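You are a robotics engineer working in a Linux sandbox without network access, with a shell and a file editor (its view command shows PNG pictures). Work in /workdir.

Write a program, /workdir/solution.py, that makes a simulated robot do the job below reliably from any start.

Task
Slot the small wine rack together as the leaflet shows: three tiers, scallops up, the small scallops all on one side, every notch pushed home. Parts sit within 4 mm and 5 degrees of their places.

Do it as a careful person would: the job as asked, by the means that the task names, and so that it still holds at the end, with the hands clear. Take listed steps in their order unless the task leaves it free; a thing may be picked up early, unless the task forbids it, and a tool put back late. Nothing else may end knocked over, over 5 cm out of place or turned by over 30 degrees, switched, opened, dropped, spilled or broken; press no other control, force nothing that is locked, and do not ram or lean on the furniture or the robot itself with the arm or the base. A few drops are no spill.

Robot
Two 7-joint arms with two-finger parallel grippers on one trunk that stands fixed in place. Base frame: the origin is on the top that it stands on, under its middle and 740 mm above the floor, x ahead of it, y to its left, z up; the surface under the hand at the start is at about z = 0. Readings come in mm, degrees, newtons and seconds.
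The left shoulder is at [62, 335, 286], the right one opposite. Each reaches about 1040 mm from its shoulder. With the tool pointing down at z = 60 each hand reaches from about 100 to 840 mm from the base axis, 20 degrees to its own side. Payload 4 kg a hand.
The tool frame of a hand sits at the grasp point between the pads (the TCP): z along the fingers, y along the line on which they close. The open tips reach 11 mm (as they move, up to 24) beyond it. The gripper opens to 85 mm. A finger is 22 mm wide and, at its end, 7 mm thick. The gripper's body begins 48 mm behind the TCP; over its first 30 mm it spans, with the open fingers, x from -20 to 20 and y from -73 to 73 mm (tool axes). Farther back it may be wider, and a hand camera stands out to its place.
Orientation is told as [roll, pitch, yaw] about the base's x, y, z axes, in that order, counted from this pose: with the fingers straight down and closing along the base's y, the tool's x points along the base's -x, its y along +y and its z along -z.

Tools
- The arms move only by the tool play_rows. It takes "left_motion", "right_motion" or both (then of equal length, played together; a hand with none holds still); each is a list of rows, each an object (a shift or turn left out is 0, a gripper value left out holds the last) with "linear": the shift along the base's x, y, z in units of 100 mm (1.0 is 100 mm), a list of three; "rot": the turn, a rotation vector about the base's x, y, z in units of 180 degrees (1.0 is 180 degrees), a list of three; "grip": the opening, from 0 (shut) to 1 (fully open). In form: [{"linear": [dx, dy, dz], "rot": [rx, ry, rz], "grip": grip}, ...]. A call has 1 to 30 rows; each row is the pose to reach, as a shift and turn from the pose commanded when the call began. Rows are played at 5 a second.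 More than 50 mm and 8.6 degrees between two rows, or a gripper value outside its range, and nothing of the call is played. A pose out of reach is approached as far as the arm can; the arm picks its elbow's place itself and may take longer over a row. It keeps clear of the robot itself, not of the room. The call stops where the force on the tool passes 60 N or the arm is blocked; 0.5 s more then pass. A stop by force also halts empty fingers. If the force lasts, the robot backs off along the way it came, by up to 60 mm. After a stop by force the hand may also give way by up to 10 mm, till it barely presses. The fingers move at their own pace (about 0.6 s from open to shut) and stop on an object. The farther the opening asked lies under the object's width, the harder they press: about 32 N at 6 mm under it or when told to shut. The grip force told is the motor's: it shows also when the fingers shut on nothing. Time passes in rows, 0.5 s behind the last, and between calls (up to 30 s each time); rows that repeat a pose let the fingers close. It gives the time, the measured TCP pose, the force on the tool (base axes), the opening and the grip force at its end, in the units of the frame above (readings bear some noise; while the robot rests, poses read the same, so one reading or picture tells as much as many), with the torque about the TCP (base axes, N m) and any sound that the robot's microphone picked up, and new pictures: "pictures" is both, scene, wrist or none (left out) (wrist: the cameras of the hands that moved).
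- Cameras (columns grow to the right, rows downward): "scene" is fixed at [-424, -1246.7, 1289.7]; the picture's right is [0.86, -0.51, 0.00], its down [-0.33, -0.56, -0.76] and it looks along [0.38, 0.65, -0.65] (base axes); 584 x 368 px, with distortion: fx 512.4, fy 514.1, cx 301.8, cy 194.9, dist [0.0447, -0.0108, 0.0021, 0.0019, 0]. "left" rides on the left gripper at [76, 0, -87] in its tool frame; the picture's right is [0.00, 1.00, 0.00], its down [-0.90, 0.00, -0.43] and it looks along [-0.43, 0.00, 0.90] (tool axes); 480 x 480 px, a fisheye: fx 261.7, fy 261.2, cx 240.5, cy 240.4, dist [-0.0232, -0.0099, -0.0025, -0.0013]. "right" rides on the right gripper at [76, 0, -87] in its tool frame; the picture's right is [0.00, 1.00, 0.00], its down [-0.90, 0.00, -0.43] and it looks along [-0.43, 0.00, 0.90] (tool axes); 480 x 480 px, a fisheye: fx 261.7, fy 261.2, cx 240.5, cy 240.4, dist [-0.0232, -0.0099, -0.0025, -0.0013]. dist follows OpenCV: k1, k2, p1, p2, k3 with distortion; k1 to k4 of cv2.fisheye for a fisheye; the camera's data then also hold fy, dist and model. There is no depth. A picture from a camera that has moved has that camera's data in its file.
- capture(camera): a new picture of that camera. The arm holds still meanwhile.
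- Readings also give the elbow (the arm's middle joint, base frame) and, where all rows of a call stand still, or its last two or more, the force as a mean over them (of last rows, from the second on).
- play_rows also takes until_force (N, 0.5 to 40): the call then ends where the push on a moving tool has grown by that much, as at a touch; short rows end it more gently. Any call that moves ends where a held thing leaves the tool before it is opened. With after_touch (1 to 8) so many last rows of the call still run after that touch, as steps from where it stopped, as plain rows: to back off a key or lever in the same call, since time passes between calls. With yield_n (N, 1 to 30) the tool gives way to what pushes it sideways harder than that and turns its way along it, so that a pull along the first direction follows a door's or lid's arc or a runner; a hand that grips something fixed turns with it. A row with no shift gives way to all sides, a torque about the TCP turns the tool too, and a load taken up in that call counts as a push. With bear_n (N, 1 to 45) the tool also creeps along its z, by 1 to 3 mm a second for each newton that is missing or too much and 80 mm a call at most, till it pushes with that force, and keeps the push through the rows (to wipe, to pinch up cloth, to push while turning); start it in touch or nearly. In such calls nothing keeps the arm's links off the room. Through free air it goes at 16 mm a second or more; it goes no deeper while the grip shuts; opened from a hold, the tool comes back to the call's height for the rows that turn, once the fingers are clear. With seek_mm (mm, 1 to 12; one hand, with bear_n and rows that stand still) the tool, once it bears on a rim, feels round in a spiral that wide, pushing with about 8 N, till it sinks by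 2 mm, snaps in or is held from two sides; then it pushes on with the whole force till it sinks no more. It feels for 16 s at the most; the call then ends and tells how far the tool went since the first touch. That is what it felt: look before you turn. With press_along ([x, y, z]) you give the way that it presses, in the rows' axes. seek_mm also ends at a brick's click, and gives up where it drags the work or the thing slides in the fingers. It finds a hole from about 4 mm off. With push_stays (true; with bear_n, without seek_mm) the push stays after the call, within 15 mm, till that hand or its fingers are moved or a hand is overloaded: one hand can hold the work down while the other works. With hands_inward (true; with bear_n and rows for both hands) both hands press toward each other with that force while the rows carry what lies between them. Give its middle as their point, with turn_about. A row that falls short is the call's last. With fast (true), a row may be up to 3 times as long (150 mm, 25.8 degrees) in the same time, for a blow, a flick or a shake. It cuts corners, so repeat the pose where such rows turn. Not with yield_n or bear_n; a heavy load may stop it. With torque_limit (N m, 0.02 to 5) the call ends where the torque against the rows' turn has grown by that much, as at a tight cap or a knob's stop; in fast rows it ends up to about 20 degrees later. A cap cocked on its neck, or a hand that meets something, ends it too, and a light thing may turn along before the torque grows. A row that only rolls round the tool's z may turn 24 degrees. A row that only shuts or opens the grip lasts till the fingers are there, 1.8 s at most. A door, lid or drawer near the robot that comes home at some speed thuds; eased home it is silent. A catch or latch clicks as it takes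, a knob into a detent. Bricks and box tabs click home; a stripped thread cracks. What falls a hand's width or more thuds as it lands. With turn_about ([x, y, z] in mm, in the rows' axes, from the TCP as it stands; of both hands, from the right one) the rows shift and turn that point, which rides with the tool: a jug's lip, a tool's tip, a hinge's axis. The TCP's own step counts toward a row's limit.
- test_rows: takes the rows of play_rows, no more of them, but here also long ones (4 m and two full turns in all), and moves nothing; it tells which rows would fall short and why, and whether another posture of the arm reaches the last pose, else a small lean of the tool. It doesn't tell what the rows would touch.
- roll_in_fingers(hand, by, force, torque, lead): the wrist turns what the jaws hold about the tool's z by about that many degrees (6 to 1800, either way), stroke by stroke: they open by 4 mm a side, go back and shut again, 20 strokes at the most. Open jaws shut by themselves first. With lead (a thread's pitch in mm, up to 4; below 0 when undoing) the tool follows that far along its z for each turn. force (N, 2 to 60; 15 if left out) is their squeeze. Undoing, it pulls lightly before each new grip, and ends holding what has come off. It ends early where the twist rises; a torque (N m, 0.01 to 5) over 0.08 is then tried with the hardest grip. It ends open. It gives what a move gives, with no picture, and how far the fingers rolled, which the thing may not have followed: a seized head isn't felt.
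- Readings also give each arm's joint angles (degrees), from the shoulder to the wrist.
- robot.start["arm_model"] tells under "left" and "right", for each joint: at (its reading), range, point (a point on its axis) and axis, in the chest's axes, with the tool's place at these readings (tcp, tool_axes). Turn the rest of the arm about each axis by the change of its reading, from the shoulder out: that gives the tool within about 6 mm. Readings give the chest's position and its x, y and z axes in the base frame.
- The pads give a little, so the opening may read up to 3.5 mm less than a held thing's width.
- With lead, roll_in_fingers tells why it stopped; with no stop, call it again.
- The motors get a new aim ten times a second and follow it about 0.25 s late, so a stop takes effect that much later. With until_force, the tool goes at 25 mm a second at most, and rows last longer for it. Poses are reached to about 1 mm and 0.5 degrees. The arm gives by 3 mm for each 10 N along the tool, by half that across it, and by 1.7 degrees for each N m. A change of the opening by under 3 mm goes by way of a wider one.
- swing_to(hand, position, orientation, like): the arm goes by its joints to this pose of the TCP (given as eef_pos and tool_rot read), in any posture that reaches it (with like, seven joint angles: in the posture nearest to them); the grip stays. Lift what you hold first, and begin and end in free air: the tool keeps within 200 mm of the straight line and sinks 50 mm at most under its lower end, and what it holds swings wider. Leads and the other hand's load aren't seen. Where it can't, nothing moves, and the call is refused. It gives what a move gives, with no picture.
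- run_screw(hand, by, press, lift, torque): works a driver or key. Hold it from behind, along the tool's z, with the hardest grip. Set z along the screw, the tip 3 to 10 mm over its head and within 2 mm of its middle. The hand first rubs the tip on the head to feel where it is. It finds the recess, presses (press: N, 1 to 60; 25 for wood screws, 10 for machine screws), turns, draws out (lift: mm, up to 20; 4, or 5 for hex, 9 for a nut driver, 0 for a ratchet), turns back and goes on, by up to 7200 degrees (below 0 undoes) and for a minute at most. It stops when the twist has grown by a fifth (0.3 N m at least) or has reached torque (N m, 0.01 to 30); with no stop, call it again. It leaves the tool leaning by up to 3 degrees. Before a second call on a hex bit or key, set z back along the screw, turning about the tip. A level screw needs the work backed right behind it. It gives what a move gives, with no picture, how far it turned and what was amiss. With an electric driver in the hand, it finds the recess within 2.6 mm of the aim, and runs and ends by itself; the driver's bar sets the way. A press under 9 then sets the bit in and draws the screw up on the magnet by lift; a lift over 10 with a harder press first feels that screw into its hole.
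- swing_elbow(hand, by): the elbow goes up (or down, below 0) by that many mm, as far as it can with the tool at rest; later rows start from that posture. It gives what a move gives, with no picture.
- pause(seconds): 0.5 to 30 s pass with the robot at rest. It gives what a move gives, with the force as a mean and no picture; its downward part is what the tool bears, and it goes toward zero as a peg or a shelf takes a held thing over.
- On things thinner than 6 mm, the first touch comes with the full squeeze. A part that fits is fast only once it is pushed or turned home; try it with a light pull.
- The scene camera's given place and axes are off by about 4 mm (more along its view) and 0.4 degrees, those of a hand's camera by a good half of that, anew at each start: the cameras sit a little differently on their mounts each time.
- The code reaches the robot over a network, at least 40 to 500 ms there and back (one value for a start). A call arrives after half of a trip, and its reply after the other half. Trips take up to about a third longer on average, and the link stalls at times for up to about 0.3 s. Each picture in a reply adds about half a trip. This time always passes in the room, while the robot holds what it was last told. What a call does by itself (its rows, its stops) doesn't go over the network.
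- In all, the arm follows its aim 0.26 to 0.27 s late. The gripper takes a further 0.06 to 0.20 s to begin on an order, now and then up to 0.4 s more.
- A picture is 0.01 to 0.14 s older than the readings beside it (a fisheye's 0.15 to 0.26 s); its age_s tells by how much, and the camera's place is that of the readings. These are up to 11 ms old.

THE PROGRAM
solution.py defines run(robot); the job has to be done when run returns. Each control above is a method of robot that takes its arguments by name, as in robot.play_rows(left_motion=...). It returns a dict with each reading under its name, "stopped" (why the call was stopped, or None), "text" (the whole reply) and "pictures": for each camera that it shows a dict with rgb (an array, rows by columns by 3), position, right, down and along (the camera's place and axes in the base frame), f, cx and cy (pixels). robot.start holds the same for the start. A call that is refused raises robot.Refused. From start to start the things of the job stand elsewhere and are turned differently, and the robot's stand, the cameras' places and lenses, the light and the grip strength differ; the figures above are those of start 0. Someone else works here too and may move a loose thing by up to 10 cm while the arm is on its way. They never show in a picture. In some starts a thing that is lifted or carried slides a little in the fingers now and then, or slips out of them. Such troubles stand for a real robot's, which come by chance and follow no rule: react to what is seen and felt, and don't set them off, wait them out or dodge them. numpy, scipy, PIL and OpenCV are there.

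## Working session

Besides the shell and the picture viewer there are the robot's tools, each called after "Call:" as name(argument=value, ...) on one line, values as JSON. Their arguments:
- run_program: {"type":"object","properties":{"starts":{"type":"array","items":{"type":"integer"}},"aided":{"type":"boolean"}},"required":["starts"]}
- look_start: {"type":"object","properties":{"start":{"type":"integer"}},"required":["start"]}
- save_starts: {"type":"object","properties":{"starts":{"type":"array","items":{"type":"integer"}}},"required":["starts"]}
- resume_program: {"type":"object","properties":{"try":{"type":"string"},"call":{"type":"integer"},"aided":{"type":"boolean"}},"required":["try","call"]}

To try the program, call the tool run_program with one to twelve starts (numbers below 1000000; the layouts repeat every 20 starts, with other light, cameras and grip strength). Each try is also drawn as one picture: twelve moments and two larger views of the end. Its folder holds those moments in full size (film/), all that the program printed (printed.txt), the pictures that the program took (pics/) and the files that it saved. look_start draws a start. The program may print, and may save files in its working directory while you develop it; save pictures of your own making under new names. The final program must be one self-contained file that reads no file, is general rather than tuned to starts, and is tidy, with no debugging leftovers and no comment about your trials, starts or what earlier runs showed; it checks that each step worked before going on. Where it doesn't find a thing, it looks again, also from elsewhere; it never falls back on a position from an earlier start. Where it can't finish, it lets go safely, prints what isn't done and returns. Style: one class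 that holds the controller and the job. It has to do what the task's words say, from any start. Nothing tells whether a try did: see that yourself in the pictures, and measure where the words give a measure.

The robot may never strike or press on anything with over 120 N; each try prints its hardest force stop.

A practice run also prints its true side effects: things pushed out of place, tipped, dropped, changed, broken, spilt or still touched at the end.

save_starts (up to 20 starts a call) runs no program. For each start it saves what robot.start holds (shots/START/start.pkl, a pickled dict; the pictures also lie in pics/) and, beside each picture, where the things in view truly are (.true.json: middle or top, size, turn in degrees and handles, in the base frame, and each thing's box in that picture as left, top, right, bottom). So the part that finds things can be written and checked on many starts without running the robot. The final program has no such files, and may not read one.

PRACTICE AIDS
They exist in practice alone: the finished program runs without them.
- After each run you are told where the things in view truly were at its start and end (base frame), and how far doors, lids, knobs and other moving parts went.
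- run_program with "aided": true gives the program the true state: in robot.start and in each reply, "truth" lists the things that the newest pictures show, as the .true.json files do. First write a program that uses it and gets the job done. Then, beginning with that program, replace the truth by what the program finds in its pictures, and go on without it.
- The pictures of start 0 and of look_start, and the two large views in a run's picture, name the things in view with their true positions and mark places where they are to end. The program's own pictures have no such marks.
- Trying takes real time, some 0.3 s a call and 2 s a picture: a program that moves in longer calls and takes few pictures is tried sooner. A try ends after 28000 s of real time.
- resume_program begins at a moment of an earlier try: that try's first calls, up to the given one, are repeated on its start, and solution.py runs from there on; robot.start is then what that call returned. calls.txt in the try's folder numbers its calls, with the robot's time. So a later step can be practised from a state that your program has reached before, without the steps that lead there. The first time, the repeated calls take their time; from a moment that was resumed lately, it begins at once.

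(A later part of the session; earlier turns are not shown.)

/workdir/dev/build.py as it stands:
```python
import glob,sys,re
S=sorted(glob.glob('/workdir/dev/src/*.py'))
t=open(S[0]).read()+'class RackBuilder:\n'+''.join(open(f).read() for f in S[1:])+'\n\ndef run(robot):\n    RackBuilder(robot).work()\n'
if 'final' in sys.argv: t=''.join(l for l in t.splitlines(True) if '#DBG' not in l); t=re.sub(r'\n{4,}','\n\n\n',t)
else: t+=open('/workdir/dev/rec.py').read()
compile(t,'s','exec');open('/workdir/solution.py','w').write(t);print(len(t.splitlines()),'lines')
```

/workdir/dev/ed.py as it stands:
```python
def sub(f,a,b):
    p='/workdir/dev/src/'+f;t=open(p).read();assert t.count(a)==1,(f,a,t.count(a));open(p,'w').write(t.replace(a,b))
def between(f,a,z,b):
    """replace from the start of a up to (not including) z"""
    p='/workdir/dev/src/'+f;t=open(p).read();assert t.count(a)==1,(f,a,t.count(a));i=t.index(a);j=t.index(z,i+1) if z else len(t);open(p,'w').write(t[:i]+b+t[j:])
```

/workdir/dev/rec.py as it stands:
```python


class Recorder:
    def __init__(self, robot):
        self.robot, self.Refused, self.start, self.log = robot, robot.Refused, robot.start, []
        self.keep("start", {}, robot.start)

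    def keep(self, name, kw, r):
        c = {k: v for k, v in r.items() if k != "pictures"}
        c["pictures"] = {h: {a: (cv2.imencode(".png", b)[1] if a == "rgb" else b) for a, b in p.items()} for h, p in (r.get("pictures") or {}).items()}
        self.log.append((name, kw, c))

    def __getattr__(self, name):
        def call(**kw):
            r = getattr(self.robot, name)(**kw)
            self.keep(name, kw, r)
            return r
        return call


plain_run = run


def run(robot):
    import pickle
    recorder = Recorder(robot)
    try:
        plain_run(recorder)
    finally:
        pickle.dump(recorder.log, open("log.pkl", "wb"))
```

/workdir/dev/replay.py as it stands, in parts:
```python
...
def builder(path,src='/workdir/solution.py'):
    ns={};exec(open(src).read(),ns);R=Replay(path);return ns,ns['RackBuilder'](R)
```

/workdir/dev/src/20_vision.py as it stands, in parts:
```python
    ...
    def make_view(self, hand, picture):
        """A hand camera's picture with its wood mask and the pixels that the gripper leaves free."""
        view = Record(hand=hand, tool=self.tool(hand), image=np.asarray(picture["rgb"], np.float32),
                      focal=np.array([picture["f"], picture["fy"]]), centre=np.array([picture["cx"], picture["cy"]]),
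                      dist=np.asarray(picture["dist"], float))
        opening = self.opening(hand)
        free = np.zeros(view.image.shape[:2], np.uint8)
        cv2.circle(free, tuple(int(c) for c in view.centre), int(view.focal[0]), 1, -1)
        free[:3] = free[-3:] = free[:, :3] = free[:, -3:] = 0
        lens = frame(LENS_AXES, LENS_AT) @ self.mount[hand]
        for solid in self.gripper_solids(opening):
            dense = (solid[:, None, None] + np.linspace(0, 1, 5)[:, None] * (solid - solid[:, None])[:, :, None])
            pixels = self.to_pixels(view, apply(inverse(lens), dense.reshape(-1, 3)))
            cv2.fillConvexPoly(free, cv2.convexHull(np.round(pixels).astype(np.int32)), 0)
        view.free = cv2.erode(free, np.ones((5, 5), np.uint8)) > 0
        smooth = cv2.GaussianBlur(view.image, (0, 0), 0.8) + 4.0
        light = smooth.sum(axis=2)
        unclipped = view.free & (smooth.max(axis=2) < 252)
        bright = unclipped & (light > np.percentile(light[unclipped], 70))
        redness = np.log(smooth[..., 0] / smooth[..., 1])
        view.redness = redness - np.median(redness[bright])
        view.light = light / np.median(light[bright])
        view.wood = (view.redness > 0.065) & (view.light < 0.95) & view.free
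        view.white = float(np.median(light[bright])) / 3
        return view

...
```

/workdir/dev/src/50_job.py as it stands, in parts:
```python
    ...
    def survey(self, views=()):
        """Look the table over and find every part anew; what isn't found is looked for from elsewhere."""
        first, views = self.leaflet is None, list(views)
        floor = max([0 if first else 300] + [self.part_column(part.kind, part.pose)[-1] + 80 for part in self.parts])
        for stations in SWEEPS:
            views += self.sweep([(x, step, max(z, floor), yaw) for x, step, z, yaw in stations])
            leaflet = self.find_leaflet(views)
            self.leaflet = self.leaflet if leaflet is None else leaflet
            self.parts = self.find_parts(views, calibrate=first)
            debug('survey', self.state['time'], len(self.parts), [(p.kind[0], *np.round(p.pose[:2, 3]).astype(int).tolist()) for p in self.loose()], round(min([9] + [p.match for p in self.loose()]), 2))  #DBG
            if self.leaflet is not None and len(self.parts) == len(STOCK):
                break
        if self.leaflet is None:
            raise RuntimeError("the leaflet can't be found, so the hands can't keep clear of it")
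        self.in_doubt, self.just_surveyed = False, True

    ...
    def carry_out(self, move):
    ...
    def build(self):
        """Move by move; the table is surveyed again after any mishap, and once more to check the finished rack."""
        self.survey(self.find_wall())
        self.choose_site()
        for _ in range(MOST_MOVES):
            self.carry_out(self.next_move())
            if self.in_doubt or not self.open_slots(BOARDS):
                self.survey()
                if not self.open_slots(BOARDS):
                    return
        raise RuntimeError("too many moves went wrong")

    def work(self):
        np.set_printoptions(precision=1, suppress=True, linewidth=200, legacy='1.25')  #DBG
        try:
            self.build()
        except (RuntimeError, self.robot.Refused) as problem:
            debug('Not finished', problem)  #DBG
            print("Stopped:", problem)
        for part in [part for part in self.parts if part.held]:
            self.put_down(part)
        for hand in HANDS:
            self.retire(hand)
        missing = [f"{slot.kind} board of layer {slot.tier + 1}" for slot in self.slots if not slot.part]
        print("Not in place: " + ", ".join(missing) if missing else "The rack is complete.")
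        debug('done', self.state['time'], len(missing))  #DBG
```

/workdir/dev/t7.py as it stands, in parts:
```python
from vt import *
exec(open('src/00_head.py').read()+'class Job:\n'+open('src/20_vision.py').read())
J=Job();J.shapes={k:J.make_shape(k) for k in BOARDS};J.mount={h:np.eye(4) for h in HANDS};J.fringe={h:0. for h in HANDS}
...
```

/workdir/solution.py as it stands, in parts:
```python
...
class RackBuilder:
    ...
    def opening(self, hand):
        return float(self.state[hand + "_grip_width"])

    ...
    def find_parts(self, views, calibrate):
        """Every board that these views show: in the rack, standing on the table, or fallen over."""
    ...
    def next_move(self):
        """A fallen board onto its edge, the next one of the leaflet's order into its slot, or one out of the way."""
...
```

```bash
cd /workdir/runs; for s in 1 2 3 4; do echo == $s; grep -v "lying?\|calib\|UNW\|slot" 014_start$s/debug.txt | cut -c1-170 | sed 's/\(survey [0-9.]* [0-9]*\).*/\1/' | head -48; done
```

```text
== 1
survey 33.1 12
  pick 50.0 [ 0.  -0.1  0.   0.   0.  -0.2] 0.81 surprise 0
  ASTRAY 63.8 left [ -0.4 -22.7  -6.2 -29.9   0.2   0.1] [-50.8, 23.3, 3.1, 145.0, 18.6, 7.1, 35.3]
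TOPPLED foot [200.  541.3   9. ]
  pick 76.9 [ 0.2 -0.3  0.   0.   0.   0. ] 0.73 surprise 0
TOPPLED side [ 440.  -301.1    9. ]
  pick 98.2 [-0.3  0.3  0.  -0.   0.  -0.1] 0.84 surprise 182
TOPPLED bottle [380.  601.3   9. ]
FALLEN side [ 439.4 -401.9    9. ] [-0.  1. -0.] 0.81
survey 142.6 12
MOVE 142.6 side right [ 439.4 -401.9] -> [ 440.  -410.7    0. ] 180 PARK hold [-95.3  19.  109.7] 20 70 0.7
  pick 164.3 [-2.3  0.  -1.  -0.  -0.1  0. ] 0.72 surprise 0
  corners 1.0 0.5
  RIGHT 175.9 [ -1.6 -50.9  16.  -29.2  -0.6  -2.7] 0.71 w 15.4 [  31.6   38.7   24.5   92.7    5.3   55.3 -104.9]
  RIGHT 179.6 [-1.9 -3.1 -2.  -2.2  1.2  0.4] 0.7 w 15.4 [ -0.1  30.5  18.   90.  -10.4  60.9 -69.2]
  RIGHT 182.2 [-1.7  3.  -1.8  0.9  1.1  0.7] 0.68 w 15.4 [-28.6  47.2   2.9  78.3 -33.1  81.1 -44.3]
  SET [-0.2 -0.4  0.2 -0.1  0.   0.1] [-0.5, -0.3, -2.5] stopped in row 5 (right hand): the force on the tool changed by as much as was asked; the commanded pose now lies
survey 214.7 12
Not finished test over
done 228.2 12
== 2
survey 36.7 12
  pick 62.2 [ 0.2  0.4 -0.   0.  -0.   0. ] 0.82 surprise 0
TOPPLED foot [380.  477.3   9. ]
  pick 92.2 [ 0.1 -0.4  0.  -0.   0.  -0.1] 0.73 surprise 0
TOPPLED side [ 220.  -502.7    9. ]
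  pick 123.0 [ 0.1  0.4  0.  -0.   0.   0. ] 0.87 surprise 367
  STOP 135.9 stopped in row 8 (left hand): the arm was blocked (upper arm on something outside); the commanded pose is now the measured one
  ASTRAY 135.9 left [ 1.3  6.3 -2.1  3.4 -0.2  0.7] [-31.1, 51.2, -41.6, 118.6, -4.2, 19.5, 6.5]
TOPPLED bottle [440.  216.9   9. ]
FALLEN side [ 220.6 -504.8    9. ] [-0. -1. -0.] 0.8
survey 179.4 12
MOVE 179.4 side right [ 220.6 -504.8] -> [ 460.  -463.9    9. ] 0 PARK hold [95.3 16.7 -0.5] 0 0 11.7
  pick 200.3 [ 0.6 -0.   1.3  0.  -0.1  0. ] 0.89 surprise 0
  corners 1.0 0.3333333333333333
  RIGHT 212.9 [ 0.2 -1.8 -0.3 -0.8 -0.1  0.6] 0.6 w 15.2 [ -3.5  19.   39.  127.3 -18.8  39.1 -34.6]
  SET [ 1.4 -1.3 -0.  -1.1 -0.1  0.4] [-0.7, -0.5, -1.5] stopped in row 20 (right hand): the force on the tool changed by as much as was asked; the commanded pose now lie
FALLEN side [ 461.  -462.7    9. ] [ 0. -1. -0.] 0.77
survey 258.2 12
MOVE 258.2 side right [ 461.  -462.7] -> [ 340.  -494.7    0. ] 0 PARK hold [ 95.3  18.1 115.1] 40 50 2.1
  ASTRAY 276.1 right [-2.1 -3.9 -0.7  0.1 -0.  -0.1] [1.5, 13.8, 33.9, 88.2, -7.8, 80.4, 33.1]
  pick 284.0 [-0.7  0.   1.2 -0.   0.1 -0. ] 0.77 surprise 0
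  corners 1.0 0.3333333333333333
  RIGHT 296.5 [  2.1 -56.4  19.7 -29.9   0.8   5.5] 0.7 w 15.5 [-49.3  65.1 -21.4  46.5 -12.4  94.9 127.4]
  RIGHT 300.5 [ 8.5  5.7 -7.4  0.7 -5.  -2.8] 0.77 w 15.5 [-34.5  21.4 -17.4 104.3   7.5  55.6 104.1]
  RIGHT 303.0 [ 1.   1.6 -0.9  0.6 -0.6 -0.3] 0.79 w 15.5 [-12.4  27.3  -7.6 108.   31.1  53.7  73. ]
  SET [ 0.  -0.   0.3 -0.1  0.  -0.1] [0.0, 0.0, -1.7] stopped in row 5 (right hand): the force on the tool changed by as much as was asked; the commanded pose now lies o
survey 345.1 12
Not finished test over
done 361.1 12
== 3
survey 37.7 12
  pick 58.4 [ 0.4 -0.2  0.  -0.   0.  -0.2] 0.75 surprise 0
TOPPLED foot [300.  271.9   9. ]
  pick 90.6 [-0.1 -0.   0.   0.  -0.   0. ] 0.75 surprise 0
  ASTRAY 104.1 left [ 0.1 -4.7 -1.8 -2.5 -0.  -0.2] [61.8, 80.8, -15.2, 3.6, 24.9, 112.8, -60.4]
  ASTRAY 112.4 left [-1.9 16.5 54.6 -0.3  0.2  0.4] [62.1, 79.4, -30.9, 1.1, 40.8, 116.2, -59.2]
TOPPLED side [ 400.  -188.1    9. ]
  ROUTE fault (12.0827127305962, (-40, 0), -0.5)
  pick 131.7 [-0.1 -0.1  0.  -0.   0.  -0. ] 0.89 surprise 50
TOPPLED bottle [508.4 519.9   9. ]
FALLEN side [ 406.1 -157.9    9. ] [-0.2 -1.  -0. ] 0.79
FALLEN bottle [559.6 520.6   9. ] [-1.  0.  0.] 0.77
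FALLEN side [ 428.1 -352.2    9. ] [-0. -1. -0.] 0.58
survey 187.5 11
FALLEN bottle [559.7 520.6   9. ] [-1.  0. -0.] 0.79
FALLEN side [ 406.3 -157.7    9. ] [-0.2 -1.  -0. ] 0.78
FALLEN side [ 428.2 -352.     9. ] [-0. -1. -0.] 0.63
survey 236.1 11
MOVE 236.1 bottle left [559.7 520.6] -> [641.8 519.9   9. ] -90 PARK hold [128.8  16.7  44.1] 0 0 12.8
  pick 272.0 [ 0.4  0.  -0.4  0.  -0.1 -0. ] 0.68 surprise 0
  RIGHT 283.5 [-0.2 -0.4  1.  -0.6  0.2 -0.3] 0.64 w 14.4 [-17.8  38.8 -15.1 101.9  14.5  41.   -4.8]
  SET [ 0.2  0.2  1.5 -0.5 -0.  -0.5] [-0.7, -0.3, 1.0] stopped in row 15 (left hand): the force on the tool changed by as much as was asked; the commanded pose now lies 
FALLEN side [ 406.1 -157.6    9. ] [-0.2 -1.   0. ] 0.79
FALLEN side [ 428.1 -352.1    9. ] [-0. -1. -0.] 0.54
survey 331.4 10
FALLEN bottle [641.6 522.2   9. ] [-1. -0.  0.] 0.77
FALLEN side [ 406.5 -157.7    9. ] [-0.2 -1.  -0. ] 0.77
FALLEN side [ 428.4 -352.     9. ] [-0. -1. -0.] 0.59
survey 378.2 11
MOVE 378.2 bottle left [641.6 522.2] -> [661.8 519.9   9. ] -90 PARK hold [128.8  19.   51.7] 20 20 9.2
  pick 416.8 [ 0.6  0.  -0.1 -0.  -0.   0. ] 0.77 surprise 0
  RIGHT 428.3 [-0.  -0.7  1.1  0.4  0.4  0.3] 0.68 w 14.3 [-12.9  37.2  -6.3 108.5   3.5  14.7   5. ]
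  SET [-0.2 -0.4  1.3  0.5  0.4  0.2] [-0.8, -0.1, -0.7] stopped in row 15 (left hand): the force on the tool changed by as much as was asked; the commanded pose now lies
FALLEN side [ 406.1 -157.8    9. ] [-0.2 -1.   0. ] 0.82
FALLEN side [ 427.8 -352.1    9. ] [-0. -1. -0.] 0.57
survey 475.8 10
FALLEN side [ 406.3 -157.8    9. ] [-0.2 -1.  -0. ] 0.8
FALLEN bottle [659.9 520.4   9. ] [-1. -0. -0.] 0.77
FALLEN side [ 428.1 -352.1    9. ] [-0. -1. -0.] 0.62
FALLEN side [ 302.4 -256.6    9. ] [-0.1 -1.   0. ] 0.45
survey 527.5 12
MOVE 527.5 side right [ 406.3 -157.8] -> [ 340.  -180.1    0. ] 0 PARK hold [ 95.3  18.9 112.7] 30 60 1.7
  pick 566.3 [ 0.5  0.   0.9 -0.   0.2 -0. ] 0.82 surprise 0
  corners 1.0 0.3333333333333333
  RIGHT 578.5 [  1.5 -53.3  17.4 -30.7   0.3   2.6] 0.7 w 15.3 [ -3.6  30.8  17.4 113.  -50.   54.3 133.8]
  RIGHT 582.9 [ 3.  -3.5 -2.9 -3.8 -1.9 -1.3] 0.7 w 15.3 [ 37.8  21.7  18.9 104.3  -8.8  55.1  74.6]
  RIGHT 585.6 [-0.  -0.1 -0.2  0.1  0.  -0.1] 0.78 w 15.3 [53.  37.1 25.9 94.7  5.7 66.9 56.8]
  SET [-0.2 -0.5  0.4  0.1  0.2 -0.1] [0.6, -0.4, -1.6] stopped in row 5 (right hand): the force on the tool changed by as much as was asked; the commanded pose now lies 
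== 4
survey 32.6 12
  pick 59.1 [-0.  -0.1  0.  -0.   0.   0. ] 0.78 surprise 0
  ASTRAY 73.3 left [ -0.2 -22.5  -7.1 -31.5   0.   -0.1] [-45.6, 23.8, 18.6, 144.7, -33.7, 10.1, 95.7]
TOPPLED foot [180. 552.   9.]
  pick 85.7 [-0.1 -0.   0.  -0.   0.  -0.1] 0.74 surprise 0
TOPPLED side [ 220. -188.    9.]
  pick 108.8 [-0.6  0.1  0.  -0.   0.   0.1] 0.8 surprise 3101
  STOP 119.3 stopped in row 4 (left hand): the arm was blocked (hand on something outside); the commanded pose is now the measured one
  ASTRAY 119.3 left [  0.6 -27.6  -4.6 -24.5   0.6   0.2] [-34.5, 40.1, 40.9, 116.5, -38.0, 50.2, -79.5]
TOPPLED bottle [240.  671.6   9. ]
FALLEN side [ 255.5 -377.6    9. ] [-0.2 -1.  -0. ] 0.88
FALLEN side [ 339.1 -257.3    9. ] [-0.1 -1.  -0. ] 0.6
survey 154.6 11
FALLEN side [ 255.4 -377.4    9. ] [-0.2 -1.  -0. ] 0.86
FALLEN side [ 339.2 -257.1    9. ] [-0.1 -1.  -0. ] 0.6
survey 193.8 11
MOVE 193.8 side right [ 255.4 -377.4] -> [ 460.  -389.2    9. ] 0 PARK hold [ 95.3  16.7 102.1] 0 0 11.7
  pick 222.6 [ 0.6  0.   0.2 -0.  -0.  -0. ] 0.84 surprise 0
  corners 1.0 0.6666666666666666
  RIGHT 233.1 [ 0.2 -3.9  1.3 -1.   0.8  0.9] 0.67 w 15.2 [ -7.3  18.9  31.8 126.1 -15.7  38.9 127.2]
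  SET [-0.8 -3.   1.5 -0.9  1.   0.7] [-0.7, 0.4, -1.7] stopped in row 20 (right hand): the force on the tool changed by as much as was asked; the commanded pose now lies
FALLEN side [ 458.3 -390.4    9. ] [ 0. -1.  0.] 0.82
FALLEN side [ 339.2 -257.3    9. ] [-0.1 -1.  -0. ] 0.61
survey 277.4 11
FALLEN side [ 458.3 -390.2    9. ] [ 0. -1.  0.] 0.82
FALLEN side [ 339.2 -257.3    9. ] [-0.1 -1.  -0. ] 0.59
survey 314.1 11
MOVE 314.1 side right [ 458.3 -390.2] -> [ 400. -440.    0.] 0 PARK hold [ 95.3  18.9 112.7] 30 60 1.4
  pick 350.2 [ 0.6  0.   0.  -0.  -0.   0. ] 0.81 surprise 1626
  corners 1.0 0.3333333333333333
  RIGHT 361.1 [  6.2 -67.1  24.7 -40.2  -2.1   2.9] 0.68 w 15.7 [-45.   53.1 -24.7  68.8  -6.9  75.7 120.4]
  RIGHT 363.9 [ 2.1 -0.7 -2.1 -0.8 -1.3 -0.4] 0.73 w 15.7 [-23.9  26.6 -17.2  96.6   9.   58.4  93.6]
  RIGHT 366.3 [ 0.5  0.9 -0.5  0.3 -0.4 -0.2] 0.74 w 15.7 [-5.9 32.1 -7.9 98.5 27.6 58.  71.8]
  SET [ 0.5  0.2  0.1 -0.1 -0.  -0.2] [0.7, -0.4, -2.4] stopped in row 5 (right hand): the force on the tool changed by as much as was asked; the commanded pose now lies 
FALLEN side [ 339.2 -257.3    9. ] [-0.1 -1.  -0. ] 0.61
survey 398.7 11
FALLEN side [ 339.3 -257.2    9. ] [-0.1 -1.  -0. ] 0.61
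survey 435.9 11
MOVE 435.9 side left [ 339.3 -257.2] -> [ 500.  -289.2    9. ] 0 PARK hold [-95.3  19.   -8.1] 20 20 7.5
  pick 476.4 [ 0.4  0.  -0.1  0.   0.  -0. ] 0.71 surprise 15083
  corners 1.0 0.5
  touched [ 12.2  -2.2 -30.6   0.3   0.1  -0.1] [0.3, 1.1, 1.9]
FALLEN side [ 339.  -257.4    9. ] [-0.1 -1.  -0. ] 0.62
survey 510.2 11
FALLEN side [ 339.1 -257.1    9. ] [-0.1 -1.  -0. ] 0.61
survey 548.4 11
MOVE 548.4 side left [ 339.1 -257.1] -> [ 500.  -289.2    9. ] 0 PARK hold [-95.3  19.   -8.1] 20 20 10.5
  pick 580.7 [ 0.2  0.   0.2 -0.  -0.   0. ] 0.77 surprise 15140
```

```bash
cd /workdir/dev; python - <<'E'
from ed import *
sub('50_job.py','''            self.parts = self.find_parts(views, calibrate=first)
''','''            self.dump('find', [v.key for v in views])  #DBG
            self.parts = self.find_parts(views, calibrate=first)
''')
sub('50_job.py','''            self.carry_out(self.next_move())
''','''            self.dump('plan')  #DBG
            self.carry_out(self.next_move())
''')
sub('50_job.py','''    def work(self):
''','''    def dump(self, name, extra=None):  #DBG
        import pickle  #DBG
        pickle.dump((name, self.state['time'], extra, {k: v for k, v in vars(self).items() if k not in ('robot', 'shapes', 'holds', 'ear_holds', 'hand_points', 'surprise_mask', 'state')}, dict(self.state, pictures={})), open('states.pkl', 'ab'))  #DBG
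    def work(self):
''')
sub('20_vision.py','''        opening = self.opening(hand)
''','''        opening = self.opening(hand)
        view.key = hand, self.state['time'], opening, view.tool, int(view.image.astype(np.int64).sum())  #DBG
''')
E
cat > st.py <<'E'
"""load(run) -> list of dumps; at(run,dump,src) -> ns,B,views"""
import pickle,numpy as np,cv2,replay
def load(run):
    out=[];f=open(f'/workdir/runs/{run}/states.pkl','rb')
    try:
        while 1: out.append(pickle.load(f))
    except EOFError: return out
def at(run,dump,src='/workdir/solution.py',say=print):
    ns,B=replay.builder('/workdir/runs/'+run,src);ns['debug']=say;B.dump=lambda *a:None
    name,t,extra,d,state=pickle.loads(pickle.dumps(dump));vars(B).update(d);views=[]
    if extra:
        want={(k[0],k[4]):k for k in extra};t0=min(k[1] for k in extra)-1
        for n,kw,c in B.robot.L:
            if not t0<=c.get('time',t)<=t+1: continue
            for h,p in c['pictures'].items():
                im=cv2.imdecode(p['rgb'],1);k=want.pop((h,int(im.astype(np.int64).sum())),None)
                if k:
                    B.state=dict(state,**{h+'_grip_width':k[2]});v=B.make_view(h,dict(p,rgb=im));v.tool=k[3];views.append(v)
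    B.state=state
    return ns,B,views
E
python build.py; cp ../solution.py sol_run015.py
```

```text
1565 lines
```

Call:
run_program(starts=[43,44,45,46,47,48,49,50,51,52,53,54])

```text
start 43: the program ran to its end; ended at 428 s after 200 calls; force stops 0; side effects: none; picture: runs/015_start43/film.png
truly, at the start (base frame, mm): low foot middle [306.0, 240.0, 17.0], turned -165.0 degrees; low foot middle [281.0, 56.0, 17.0], turned 18.0 degrees; neck rail middle [357.0, 611.0, 22.0], turned -5.0 degrees; bottle rail middle [320.0, 335.0, 22.0], turned 0.0 degrees; tall side middle [227.0, -113.0, 51.0], turned 2.0 degrees; tall side middle [376.0, -172.0, 51.0], turned -5.0 degrees; neck rail middle [298.0, 383.0, 22.0], turned 5.0 degrees; bottle rail middle [330.0, 434.0, 22.0], turned 2.0 degrees; tall side middle [304.0, -261.0, 51.0], turned -1.0 degrees; tall side middle [430.0, -358.0, 51.0], turned -15.0 degrees; neck rail middle [336.0, 485.0, 22.0], turned -5.0 degrees; bottle rail middle [378.0, 549.0, 22.0], turned 4.0 degrees; leaflet middle [619.0, 100.0, 133.0], turned -90.0 degrees
truly, at the end (base frame, mm): low foot middle [197.0, 79.0, 17.0], turned -90.0 degrees; low foot middle [421.0, 78.0, 17.0], turned 90.0 degrees; neck rail middle [309.0, 157.0, 238.0], turned 0.0 degrees; bottle rail middle [310.0, 1.0, 34.0], turned 0.0 degrees; tall side middle [422.0, 79.0, 85.0], turned 90.0 degrees; tall side middle [198.0, 79.0, 85.0], turned -90.0 degrees; neck rail middle [309.0, 157.0, 34.0], turned 0.0 degrees; bottle rail middle [310.0, 1.0, 136.0], turned 0.0 degrees; tall side middle [422.0, 78.0, 187.0], turned -90.0 degrees; tall side middle [198.0, 79.0, 187.0], turned 91.0 degrees; neck rail middle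 [309.0, 157.0, 136.0], turned 0.0 degrees; bottle rail middle [311.0, 0.0, 238.0], turned 0.0 degrees; hanging loop middle [360.0, -620.0, 27.0], turned -90.0 degrees; brass crown middle [380.0, -700.0, 12.0], turned -90.0 degrees; candle sleeve middle [288.0, -687.0, 29.0], turned -90.0 degrees; candle sleeve middle [222.0, -654.0, 29.0], turned -90.0 degrees
The rack is complete.

start 44: the program ran to its end; ended at 461 s after 210 calls; force stops 0; side effects: none; picture: runs/015_start44/film.png
truly, at the start (base frame, mm): low foot middle [346.0, 60.0, 17.0], turned 177.0 degrees; low foot middle [350.0, -9.0, 17.0], turned 7.0 degrees; neck rail middle [320.0, 285.0, 22.0], turned 0.0 degrees; bottle rail middle [318.0, 330.0, 22.0], turned -2.0 degrees; tall side middle [262.0, -106.0, 51.0], turned -12.0 degrees; tall side middle [230.0, -190.0, 51.0], turned 17.0 degrees; neck rail middle [291.0, 407.0, 22.0], turned -2.0 degrees; bottle rail middle [290.0, 165.0, 22.0], turned 177.0 degrees; tall side middle [334.0, -268.0, 51.0], turned -4.0 degrees; tall side middle [245.0, -359.0, 51.0], turned 2.0 degrees; neck rail middle [360.0, 501.0, 22.0], turned -172.0 degrees; bottle rail middle [292.0, 619.0, 22.0], turned -10.0 degrees; leaflet middle [589.0, 24.0, 133.0], turned -84.0 degrees
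truly, at the end (base frame, mm): low foot middle [198.0, 98.0, 17.0], turned 90.0 degrees; low foot middle [422.0, 99.0, 17.0], turned 90.0 degrees; neck rail middle [310.0, 176.0, 34.0], turned 0.0 degrees; bottle rail middle [310.0, 20.0, 34.0], turned 0.0 degrees; tall side middle [422.0, 98.0, 85.0], turned -90.0 degrees; tall side middle [199.0, 98.0, 85.0], turned 90.0 degrees; neck rail middle [311.0, 176.0, 136.0], turned 0.0 degrees; bottle rail middle [310.0, 20.0, 136.0], turned 0.0 degrees; tall side middle [198.0, 99.0, 187.0], turned 90.0 degrees; tall side middle [423.0, 98.0, 187.0], turned -90.0 degrees; neck rail middle [311.0, 176.0, 238.0], turned 180.0 degrees; bottle rail middle [310.0, 20.0, 238.0], turned 0.0 degrees; hanging loop middle [360.0, -620.0, 27.0], turned -90.0 degrees; brass crown middle [380.0, -700.0, 12.0], turned -90.0 degrees; candle sleeve middle [288.0, -687.0, 29.0], turned -90.0 degrees; candle sleeve middle [222.0, -654.0, 29.0], turned -90.0 degrees
The rack is complete.

start 45: the program ran to its end; ended at 2135 s after 720 calls; force stops 0; side effects: none; picture: runs/015_start45/film.png
truly, at the start (base frame, mm): low foot middle [323.0, 180.0, 17.0], turned 178.0 degrees; low foot middle [376.0, 99.0, 17.0], turned -1.0 degrees; neck rail middle [273.0, 257.0, 22.0], turned 17.0 degrees; bottle rail middle [320.0, 335.0, 22.0], turned 0.0 degrees; tall side middle [326.0, -28.0, 51.0], turned 20.0 degrees; tall side middle [277.0, -119.0, 51.0], turned -13.0 degrees; neck rail middle [298.0, 380.0, 22.0], turned -4.0 degrees; bottle rail middle [335.0, 429.0, 22.0], turned 2.0 degrees; tall side middle [272.0, -239.0, 51.0], turned 26.0 degrees; tall side middle [301.0, -368.0, 51.0], turned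 -28.0 degrees; neck rail middle [409.0, 473.0, 22.0], turned 1.0 degrees; bottle rail middle [285.0, 557.0, 22.0], turned -167.0 degrees; leaflet middle [601.0, 193.0, 133.0], turned -91.0 degrees
truly, at the end (base frame, mm): low foot middle [201.0, 100.0, 17.0], turned 105.0 degrees; low foot middle [418.0, 158.0, 17.0], turned -75.0 degrees; neck rail middle [289.0, 205.0, 34.0], turned 15.0 degrees; bottle rail middle [330.0, 54.0, 34.0], turned 15.0 degrees; tall side middle [418.0, 158.0, 85.0], turned 105.0 degrees; tall side middle [202.0, 100.0, 85.0], turned -75.0 degrees; neck rail middle [290.0, 204.0, 136.0], turned 15.0 degrees; bottle rail middle [331.0, 54.0, 136.0], turned 15.0 degrees; tall side middle [418.0, 159.0, 187.0], turned 105.0 degrees; tall side middle [202.0, 100.0, 187.0], turned 105.0 degrees; neck rail middle [289.0, 205.0, 238.0], turned 15.0 degrees; bottle rail middle [331.0, 54.0, 238.0], turned 15.0 degrees; hanging loop middle [360.0, -620.0, 27.0], turned -90.0 degrees; brass crown middle [380.0, -700.0, 12.0], turned -90.0 degrees; candle sleeve middle [288.0, -687.0, 29.0], turned -90.0 degrees; candle sleeve middle [222.0, -654.0, 29.0], turned -90.0 degrees
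The rack is complete.

start 46: the program ran to its end; ended at 447 s after 204 calls; force stops 0; side effects: none; picture: runs/015_start46/film.png
truly, at the start (base frame, mm): low foot middle [245.0, -138.0, 17.0], turned 176.0 degrees; low foot middle [244.0, -249.0, 17.0], turned -9.0 degrees; neck rail middle [284.0, 27.0, 22.0], turned -3.0 degrees; bottle rail middle [359.0, 74.0, 22.0], turned 1.0 degrees; tall side middle [221.0, -386.0, 51.0], turned 0.0 degrees; tall side middle [356.0, -476.0, 51.0], turned -1.0 degrees; neck rail middle [313.0, 122.0, 22.0], turned 0.0 degrees; bottle rail middle [376.0, 179.0, 22.0], turned -7.0 degrees; tall side middle [326.0, -524.0, 51.0], turned -2.0 degrees; tall side middle [292.0, -594.0, 51.0], turned 4.0 degrees; neck rail middle [334.0, 238.0, 22.0], turned 2.0 degrees; bottle rail middle [349.0, 354.0, 22.0], turned 169.0 degrees; leaflet middle [583.0, -261.0, 133.0], turned -91.0 degrees; hanging loop middle [360.0, -870.0, 27.0], turned -90.0 degrees
truly, at the end (base frame, mm): low foot middle [412.0, -142.0, 17.0], turned 90.0 degrees; low foot middle [188.0, -140.0, 17.0], turned -90.0 degrees; neck rail middle [300.0, -63.0, 34.0], turned -1.0 degrees; bottle rail middle [300.0, -219.0, 34.0], turned -1.0 degrees; tall side middle [412.0, -143.0, 85.0], turned 90.0 degrees; tall side middle [188.0, -140.0, 85.0], turned 90.0 degrees; neck rail middle [300.0, -64.0, 136.0], turned 0.0 degrees; bottle rail middle [301.0, -220.0, 136.0], turned 0.0 degrees; tall side middle [189.0, -140.0, 187.0], turned 90.0 degrees; tall side middle [413.0, -142.0, 187.0], turned 90.0 degrees; neck rail middle [300.0, -63.0, 238.0], turned -1.0 degrees; bottle rail middle [301.0, -220.0, 238.0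], turned 179.0 degrees; leaflet middle [583.0, -261.0, 133.0], turned -91.0 degrees
The rack is complete.

start 47: the program ran to its end; ended at 525 s after 231 calls; force stops 0; side effects: none; picture: runs/015_start47/film.png
truly, at the start (base frame, mm): low foot middle [279.0, 3.0, 17.0], turned -172.0 degrees; low foot middle [322.0, -252.0, 17.0], turned -3.0 degrees; neck rail middle [246.0, -129.0, 22.0], turned 39.0 degrees; bottle rail middle [250.0, 140.0, 22.0], turned 2.0 degrees; tall side middle [257.0, -328.0, 51.0], turned -3.0 degrees; tall side middle [301.0, -375.0, 51.0], turned 2.0 degrees; neck rail middle [262.0, 201.0, 22.0], turned -5.0 degrees; bottle rail middle [300.0, 57.0, 22.0], turned -177.0 degrees; tall side middle [314.0, -455.0, 51.0], turned 2.0 degrees; tall side middle [272.0, -568.0, 51.0], turned 31.0 degrees; neck rail middle [314.0, 410.0, 22.0], turned 12.0 degrees; bottle rail middle [270.0, 295.0, 22.0], turned -2.0 degrees; leaflet middle [579.0, -179.0, 133.0], turned -92.0 degrees
truly, at the end (base frame, mm): low foot middle [423.0, -109.0, 17.0], turned -90.0 degrees; low foot middle [199.0, -110.0, 17.0], turned -90.0 degrees; neck rail middle [312.0, -31.0, 136.0], turned 0.0 degrees; bottle rail middle [312.0, -187.0, 136.0], turned 0.0 degrees; tall side middle [423.0, -109.0, 85.0], turned -90.0 degrees; tall side middle [424.0, -109.0, 187.0], turned 90.0 degrees; neck rail middle [311.0, -32.0, 34.0], turned 0.0 degrees; bottle rail middle [311.0, -188.0, 34.0], turned -180.0 degrees; tall side middle [199.0, -109.0, 85.0], turned 90.0 degrees; tall side middle [200.0, -109.0, 187.0], turned 90.0 degrees; neck rail middle [312.0, -31.0, 238.0], turned 0.0 degrees; bottle rail middle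 [312.0, -187.0, 238.0], turned -180.0 degrees; leaflet middle [579.0, -179.0, 133.0], turned -92.0 degrees; hanging loop middle [360.0, -820.0, 27.0], turned -90.0 degrees
The rack is complete.

start 48: the program ran to its end; ended at 421 s after 194 calls; force stops 0; side effects: none; picture: runs/015_start48/film.png
truly, at the start (base frame, mm): low foot middle [259.0, -40.0, 17.0], turned 42.0 degrees; low foot middle [215.0, -164.0, 17.0], turned 14.0 degrees; neck rail middle [335.0, 115.0, 22.0], turned 13.0 degrees; bottle rail middle [320.0, 185.0, 22.0], turned 0.0 degrees; tall side middle [337.0, -248.0, 51.0], turned -4.0 degrees; tall side middle [221.0, -328.0, 51.0], turned 19.0 degrees; neck rail middle [407.0, 238.0, 22.0], turned -2.0 degrees; bottle rail middle [335.0, 289.0, 22.0], turned 1.0 degrees; tall side middle [307.0, -421.0, 51.0], turned 5.0 degrees; tall side middle [233.0, -496.0, 51.0], turned 5.0 degrees; neck rail middle [339.0, 342.0, 22.0], turned -2.0 degrees; bottle rail middle [324.0, 458.0, 22.0], turned -151.0 degrees; leaflet middle [572.0, -158.0, 133.0], turned -93.0 degrees
truly, at the end (base frame, mm): low foot middle [411.0, -61.0, 17.0], turned 90.0 degrees; low foot middle [187.0, -62.0, 17.0], turned 90.0 degrees; neck rail middle [299.0, 16.0, 34.0], turned 0.0 degrees; bottle rail middle [300.0, -140.0, 34.0], turned 0.0 degrees; tall side middle [188.0, -63.0, 85.0], turned -90.0 degrees; tall side middle [412.0, -61.0, 187.0], turned 90.0 degrees; neck rail middle [299.0, 16.0, 136.0], turned 1.0 degrees; bottle rail middle [300.0, -140.0, 136.0], turned 1.0 degrees; tall side middle [412.0, -61.0, 85.0], turned 90.0 degrees; tall side middle [188.0, -63.0, 187.0], turned 90.0 degrees; neck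 rail middle [299.0, 17.0, 238.0], turned 0.0 degrees; bottle rail middle [300.0, -140.0, 238.0], turned -180.0 degrees; hanging loop middle [360.0, -770.0, 27.0], turned -90.0 degrees; leaflet middle [572.0, -158.0, 133.0], turned -93.0 degrees
The rack is complete.

start 49: the program ran to its end; ended at 480 s after 200 calls; force stops 0; side effects: none; picture: runs/015_start49/film.png
truly, at the start (base frame, mm): low foot middle [311.0, 110.0, 17.0], turned -172.0 degrees; low foot middle [226.0, -49.0, 17.0], turned 110.0 degrees; neck rail middle [236.0, 186.0, 22.0], turned 173.0 degrees; bottle rail middle [297.0, 241.0, 22.0], turned -2.0 degrees; tall side middle [331.0, -212.0, 51.0], turned -19.0 degrees; tall side middle [291.0, -286.0, 51.0], turned 4.0 degrees; neck rail middle [412.0, 284.0, 22.0], turned -2.0 degrees; bottle rail middle [372.0, 353.0, 22.0], turned 1.0 degrees; tall side middle [272.0, -352.0, 51.0], turned 11.0 degrees; tall side middle [208.0, -459.0, 51.0], turned 24.0 degrees; neck rail middle [341.0, 419.0, 22.0], turned 1.0 degrees; bottle rail middle [337.0, 519.0, 22.0], turned -18.0 degrees; leaflet middle [571.0, -32.0, 133.0], turned -90.0 degrees
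truly, at the end (base frame, mm): low foot middle [414.0, 10.0, 17.0], turned -90.0 degrees; low foot middle [190.0, 9.0, 17.0], turned 90.0 degrees; neck rail middle [302.0, 88.0, 34.0], turned -180.0 degrees; bottle rail middle [302.0, -68.0, 34.0], turned 0.0 degrees; tall side middle [190.0, 10.0, 85.0], turned -90.0 degrees; tall side middle [414.0, 10.0, 85.0], turned 90.0 degrees; neck rail middle [303.0, 88.0, 136.0], turned 0.0 degrees; bottle rail middle [302.0, -68.0, 136.0], turned 0.0 degrees; tall side middle [415.0, 10.0, 187.0], turned 90.0 degrees; tall side middle [190.0, 9.0, 187.0], turned 90.0 degrees; neck rail middle [303.0, 88.0, 238.0], turned 0.0 degrees; bottle rail middle [303.0, -69.0, 238.0], turned 0.0 degrees; hanging loop middle [360.0, -720.0, 27.0], turned -90.0 degrees; brass crown middle [380.0, -800.0, 12.0], turned -90.0 degrees; candle sleeve middle [288.0, -787.0, 29.0], turned -90.0 degrees; candle sleeve middle [222.0, -754.0, 29.0], turned -90.0 degrees
The rack is complete.

start 50: the program ran to its end; ended at 602 s after 284 calls; force stops 0; side effects: none; picture: runs/015_start50/film.png
truly, at the start (base frame, mm): low foot middle [383.0, -1.0, 17.0], turned 8.0 degrees; low foot middle [234.0, -169.0, 17.0], turned -31.0 degrees; neck rail middle [354.0, 88.0, 22.0], turned 0.0 degrees; bottle rail middle [265.0, 161.0, 22.0], turned -164.0 degrees; tall side middle [274.0, -361.0, 51.0], turned -2.0 degrees; tall side middle [252.0, -318.0, 51.0], turned 3.0 degrees; neck rail middle [357.0, 419.0, 22.0], turned 162.0 degrees; bottle rail middle [320.0, 235.0, 22.0], turned 0.0 degrees; tall side middle [357.0, -414.0, 51.0], turned -1.0 degrees; tall side middle [236.0, -559.0, 51.0], turned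 1.0 degrees; neck rail middle [394.0, 285.0, 22.0], turned 7.0 degrees; bottle rail middle [330.0, 340.0, 22.0], turned -1.0 degrees; leaflet middle [619.0, -100.0, 133.0], turned -90.0 degrees
truly, at the end (base frame, mm): low foot middle [421.0, -78.0, 17.0], turned 90.0 degrees; low foot middle [197.0, -80.0, 17.0], turned -90.0 degrees; neck rail middle [309.0, -1.0, 34.0], turned 0.0 degrees; bottle rail middle [309.0, -157.0, 34.0], turned -180.0 degrees; tall side middle [421.0, -78.0, 85.0], turned -90.0 degrees; tall side middle [421.0, -78.0, 187.0], turned 90.0 degrees; neck rail middle [309.0, 0.0, 238.0], turned -180.0 degrees; bottle rail middle [309.0, -157.0, 136.0], turned 0.0 degrees; tall side middle [197.0, -79.0, 85.0], turned 90.0 degrees; tall side middle [197.0, -79.0, 187.0], turned 90.0 degrees; neck rail middle [309.0, -1.0, 136.0], turned 0.0 degrees; bottle rail middle [310.0, -156.0, 238.0], turned 0.0 degrees; hanging loop middle [360.0, -820.0, 27.0], turned -90.0 degrees
The rack is complete.

start 51: the program ran to its end; ended at 523 s after 221 calls; force stops 0; side effects: none; picture: runs/015_start51/film.png
truly, at the start (base frame, mm): low foot middle [318.0, 53.0, 17.0], turned 178.0 degrees; low foot middle [285.0, -168.0, 17.0], turned 15.0 degrees; neck rail middle [260.0, -42.0, 22.0], turned -19.0 degrees; bottle rail middle [324.0, 200.0, 22.0], turned -162.0 degrees; tall side middle [299.0, -247.0, 51.0], turned 5.0 degrees; tall side middle [386.0, -317.0, 51.0], turned -1.0 degrees; neck rail middle [389.0, 509.0, 22.0], turned 170.0 degrees; bottle rail middle [422.0, 318.0, 22.0], turned -170.0 degrees; tall side middle [329.0, -383.0, 51.0], turned 0.0 degrees; tall side middle [384.0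, -457.0, 51.0], turned 15.0 degrees; neck rail middle [383.0, 379.0, 22.0], turned 0.0 degrees; bottle rail middle [293.0, 430.0, 22.0], turned 173.0 degrees; leaflet middle [593.0, 16.0, 133.0], turned -89.0 degrees
truly, at the end (base frame, mm): low foot middle [422.0, 0.0, 17.0], turned 90.0 degrees; low foot middle [198.0, -1.0, 17.0], turned 90.0 degrees; neck rail middle [310.0, 77.0, 34.0], turned -180.0 degrees; bottle rail middle [311.0, -79.0, 34.0], turned -180.0 degrees; tall side middle [423.0, -1.0, 85.0], turned 90.0 degrees; tall side middle [199.0, -1.0, 85.0], turned 90.0 degrees; neck rail middle [311.0, 77.0, 136.0], turned -180.0 degrees; bottle rail middle [311.0, -79.0, 136.0], turned -180.0 degrees; tall side middle [199.0, -1.0, 187.0], turned 90.0 degrees; tall side middle [423.0, -1.0, 187.0], turned 90.0 degrees; neck rail middle [310.0, 78.0, 238.0], turned 0.0 degrees; bottle rail middle [312.0, -79.0, 238.0], turned -180.0 degrees; hanging loop middle [360.0, -720.0, 27.0], turned -90.0 degrees; brass crown middle [380.0, -800.0, 12.0], turned -90.0 degrees; candle sleeve middle [288.0, -787.0, 29.0], turned -90.0 degrees; candle sleeve middle [222.0, -754.0, 29.0], turned -90.0 degrees
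The rack is complete.

start 52: the program ran to its end; ended at 501 s after 239 calls; force stops 0; side effects: none; picture: runs/015_start52/film.png
truly, at the start (base frame, mm): low foot middle [298.0, -96.0, 17.0], turned -172.0 degrees; low foot middle [328.0, -160.0, 17.0], turned -6.0 degrees; neck rail middle [298.0, -35.0, 22.0], turned -179.0 degrees; bottle rail middle [301.0, 73.0, 22.0], turned -14.0 degrees; tall side middle [231.0, -236.0, 51.0], turned 9.0 degrees; tall side middle [359.0, -306.0, 51.0], turned -1.0 degrees; neck rail middle [255.0, 217.0, 22.0], turned 22.0 degrees; bottle rail middle [426.0, 332.0, 22.0], turned 179.0 degrees; tall side middle [318.0, -368.0, 51.0], turned -13.0 degrees; tall side middle [315.0, -461.0, 51.0], turned 4.0 degrees; neck rail middle [305.0, 409.0, 22.0], turned -6.0 degrees; bottle rail middle [332.0, 518.0, 22.0], turned 154.0 degrees; leaflet middle [606.0, 54.0, 133.0], turned -87.0 degrees
truly, at the end (base frame, mm): low foot middle [201.0, -30.0, 17.0], turned -105.0 degrees; low foot middle [418.0, -88.0, 17.0], turned 75.0 degrees; neck rail middle [330.0, 17.0, 136.0], turned -15.0 degrees; bottle rail middle [289.0, -134.0, 34.0], turned -15.0 degrees; tall side middle [418.0, -88.0, 85.0], turned 75.0 degrees; tall side middle [201.0, -29.0, 85.0], turned 75.0 degrees; neck rail middle [329.0, 17.0, 34.0], turned -15.0 degrees; bottle rail middle [289.0, -134.0, 136.0], turned 165.0 degrees; tall side middle [202.0, -29.0, 187.0], turned 75.0 degrees; tall side middle [418.0, -88.0, 187.0], turned 75.0 degrees; neck rail middle [330.0, 17.0, 238.0], turned -15.0 degrees; bottle rail middle [290.0, -134.0, 238.0], turned 165.0 degrees; hanging loop middle [360.0, -720.0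, 27.0], turned -90.0 degrees; brass crown middle [380.0, -800.0, 12.0], turned -90.0 degrees; candle sleeve middle [288.0, -787.0, 29.0], turned -90.0 degrees; candle sleeve middle [222.0, -754.0, 29.0], turned -90.0 degrees
The rack is complete.

start 53: the program ran to its end; ended at 502 s after 231 calls; force stops 0; side effects: none; picture: runs/015_start53/film.png
truly, at the start (base frame, mm): low foot middle [338.0, 191.0, 17.0], turned -8.0 degrees; low foot middle [371.0, -74.0, 17.0], turned 18.0 degrees; neck rail middle [193.0, 93.0, 22.0], turned -170.0 degrees; bottle rail middle [318.0, 343.0, 22.0], turned -180.0 degrees; tall side middle [219.0, -155.0, 51.0], turned 6.0 degrees; tall side middle [340.0, -211.0, 51.0], turned -3.0 degrees; neck rail middle [355.0, 627.0, 22.0], turned 24.0 degrees; bottle rail middle [316.0, 429.0, 22.0], turned -3.0 degrees; tall side middle [324.0, -263.0, 51.0], turned -7.0 degrees; tall side middle [366.0, -352.0, 51.0], turned -16.0 degrees; neck rail middle [240.0, 479.0, 22.0], turned 2.0 degrees; bottle rail middle [332.0, 527.0, 22.0], turned -2.0 degrees; leaflet middle [605.0, 131.0, 133.0], turned -88.0 degrees
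truly, at the end (base frame, mm): low foot middle [197.0, 60.0, 17.0], turned -90.0 degrees; low foot middle [421.0, 59.0, 17.0], turned 90.0 degrees; neck rail middle [310.0, 137.0, 34.0], turned 180.0 degrees; bottle rail middle [309.0, -19.0, 34.0], turned 180.0 degrees; tall side middle [422.0, 59.0, 85.0], turned 90.0 degrees; tall side middle [198.0, 59.0, 85.0], turned -90.0 degrees; neck rail middle [310.0, 138.0, 238.0], turned 0.0 degrees; bottle rail middle [309.0, -19.0, 136.0], turned 0.0 degrees; tall side middle [197.0, 59.0, 187.0], turned 90.0 degrees; tall side middle [421.0, 59.0, 187.0], turned 90.0 degrees; neck rail middle [310.0, 137.0, 136.0], turned 0.0 degrees; bottle rail middle [309.0, -19.0, 238.0], turned 0.0 degrees; hanging loop middle [360.0, -620.0, 27.0], turned -90.0 degrees; brass crown middle [380.0, -700.0, 12.0], turned -90.0 degrees; candle sleeve middle [288.0, -687.0, 29.0], turned -90.0 degrees; candle sleeve middle [222.0, -654.0, 29.0], turned -90.0 degrees
The rack is complete.

start 54: the program ran to its end; ended at 512 s after 236 calls; force stops 0; side effects: none; picture: runs/015_start54/film.png
truly, at the start (base frame, mm): low foot middle [341.0, 125.0, 17.0], turned -180.0 degrees; low foot middle [294.0, 42.0, 17.0], turned 172.0 degrees; neck rail middle [277.0, 349.0, 22.0], turned -155.0 degrees; bottle rail middle [345.0, 224.0, 22.0], turned 8.0 degrees; tall side middle [354.0, -51.0, 51.0], turned 7.0 degrees; tall side middle [354.0, -112.0, 51.0], turned -6.0 degrees; neck rail middle [222.0, 461.0, 22.0], turned 6.0 degrees; bottle rail middle [304.0, 529.0, 22.0], turned -180.0 degrees; tall side middle [319.0, -171.0, 51.0], turned -6.0 degrees; tall side middle [287.0, -243.0,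 51.0], turned 8.0 degrees; neck rail middle [234.0, 586.0, 22.0], turned 5.0 degrees; bottle rail middle [230.0, 706.0, 22.0], turned -30.0 degrees; leaflet middle [619.0, 200.0, 133.0], turned -90.0 degrees
truly, at the end (base frame, mm): low foot middle [418.0, 168.0, 17.0], turned 104.0 degrees; low foot middle [201.0, 111.0, 17.0], turned 104.0 degrees; neck rail middle [290.0, 215.0, 34.0], turned -165.0 degrees; bottle rail middle [330.0, 64.0, 136.0], turned 15.0 degrees; tall side middle [418.0, 167.0, 85.0], turned -76.0 degrees; tall side middle [202.0, 111.0, 85.0], turned -76.0 degrees; neck rail middle [291.0, 215.0, 136.0], turned 15.0 degrees; bottle rail middle [329.0, 64.0, 34.0], turned -165.0 degrees; tall side middle [419.0, 168.0, 187.0], turned -76.0 degrees; tall side middle [202.0, 111.0, 187.0], turned -75.0 degrees; neck rail middle [291.0, 216.0, 238.0], turned 15.0 degrees; bottle rail middle [330.0, 64.0, 238.0], turned 15.0 degrees; hanging loop middle [360.0, -520.0, 27.0], turned -90.0 degrees; brass crown middle [380.0, -600.0, 12.0], turned -90.0 degrees; candle sleeve middle [288.0, -587.0, 29.0], turned -90.0 degrees; brass column middle [380.0, -690.0, 41.0], turned -90.0 degrees
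The rack is complete.
```

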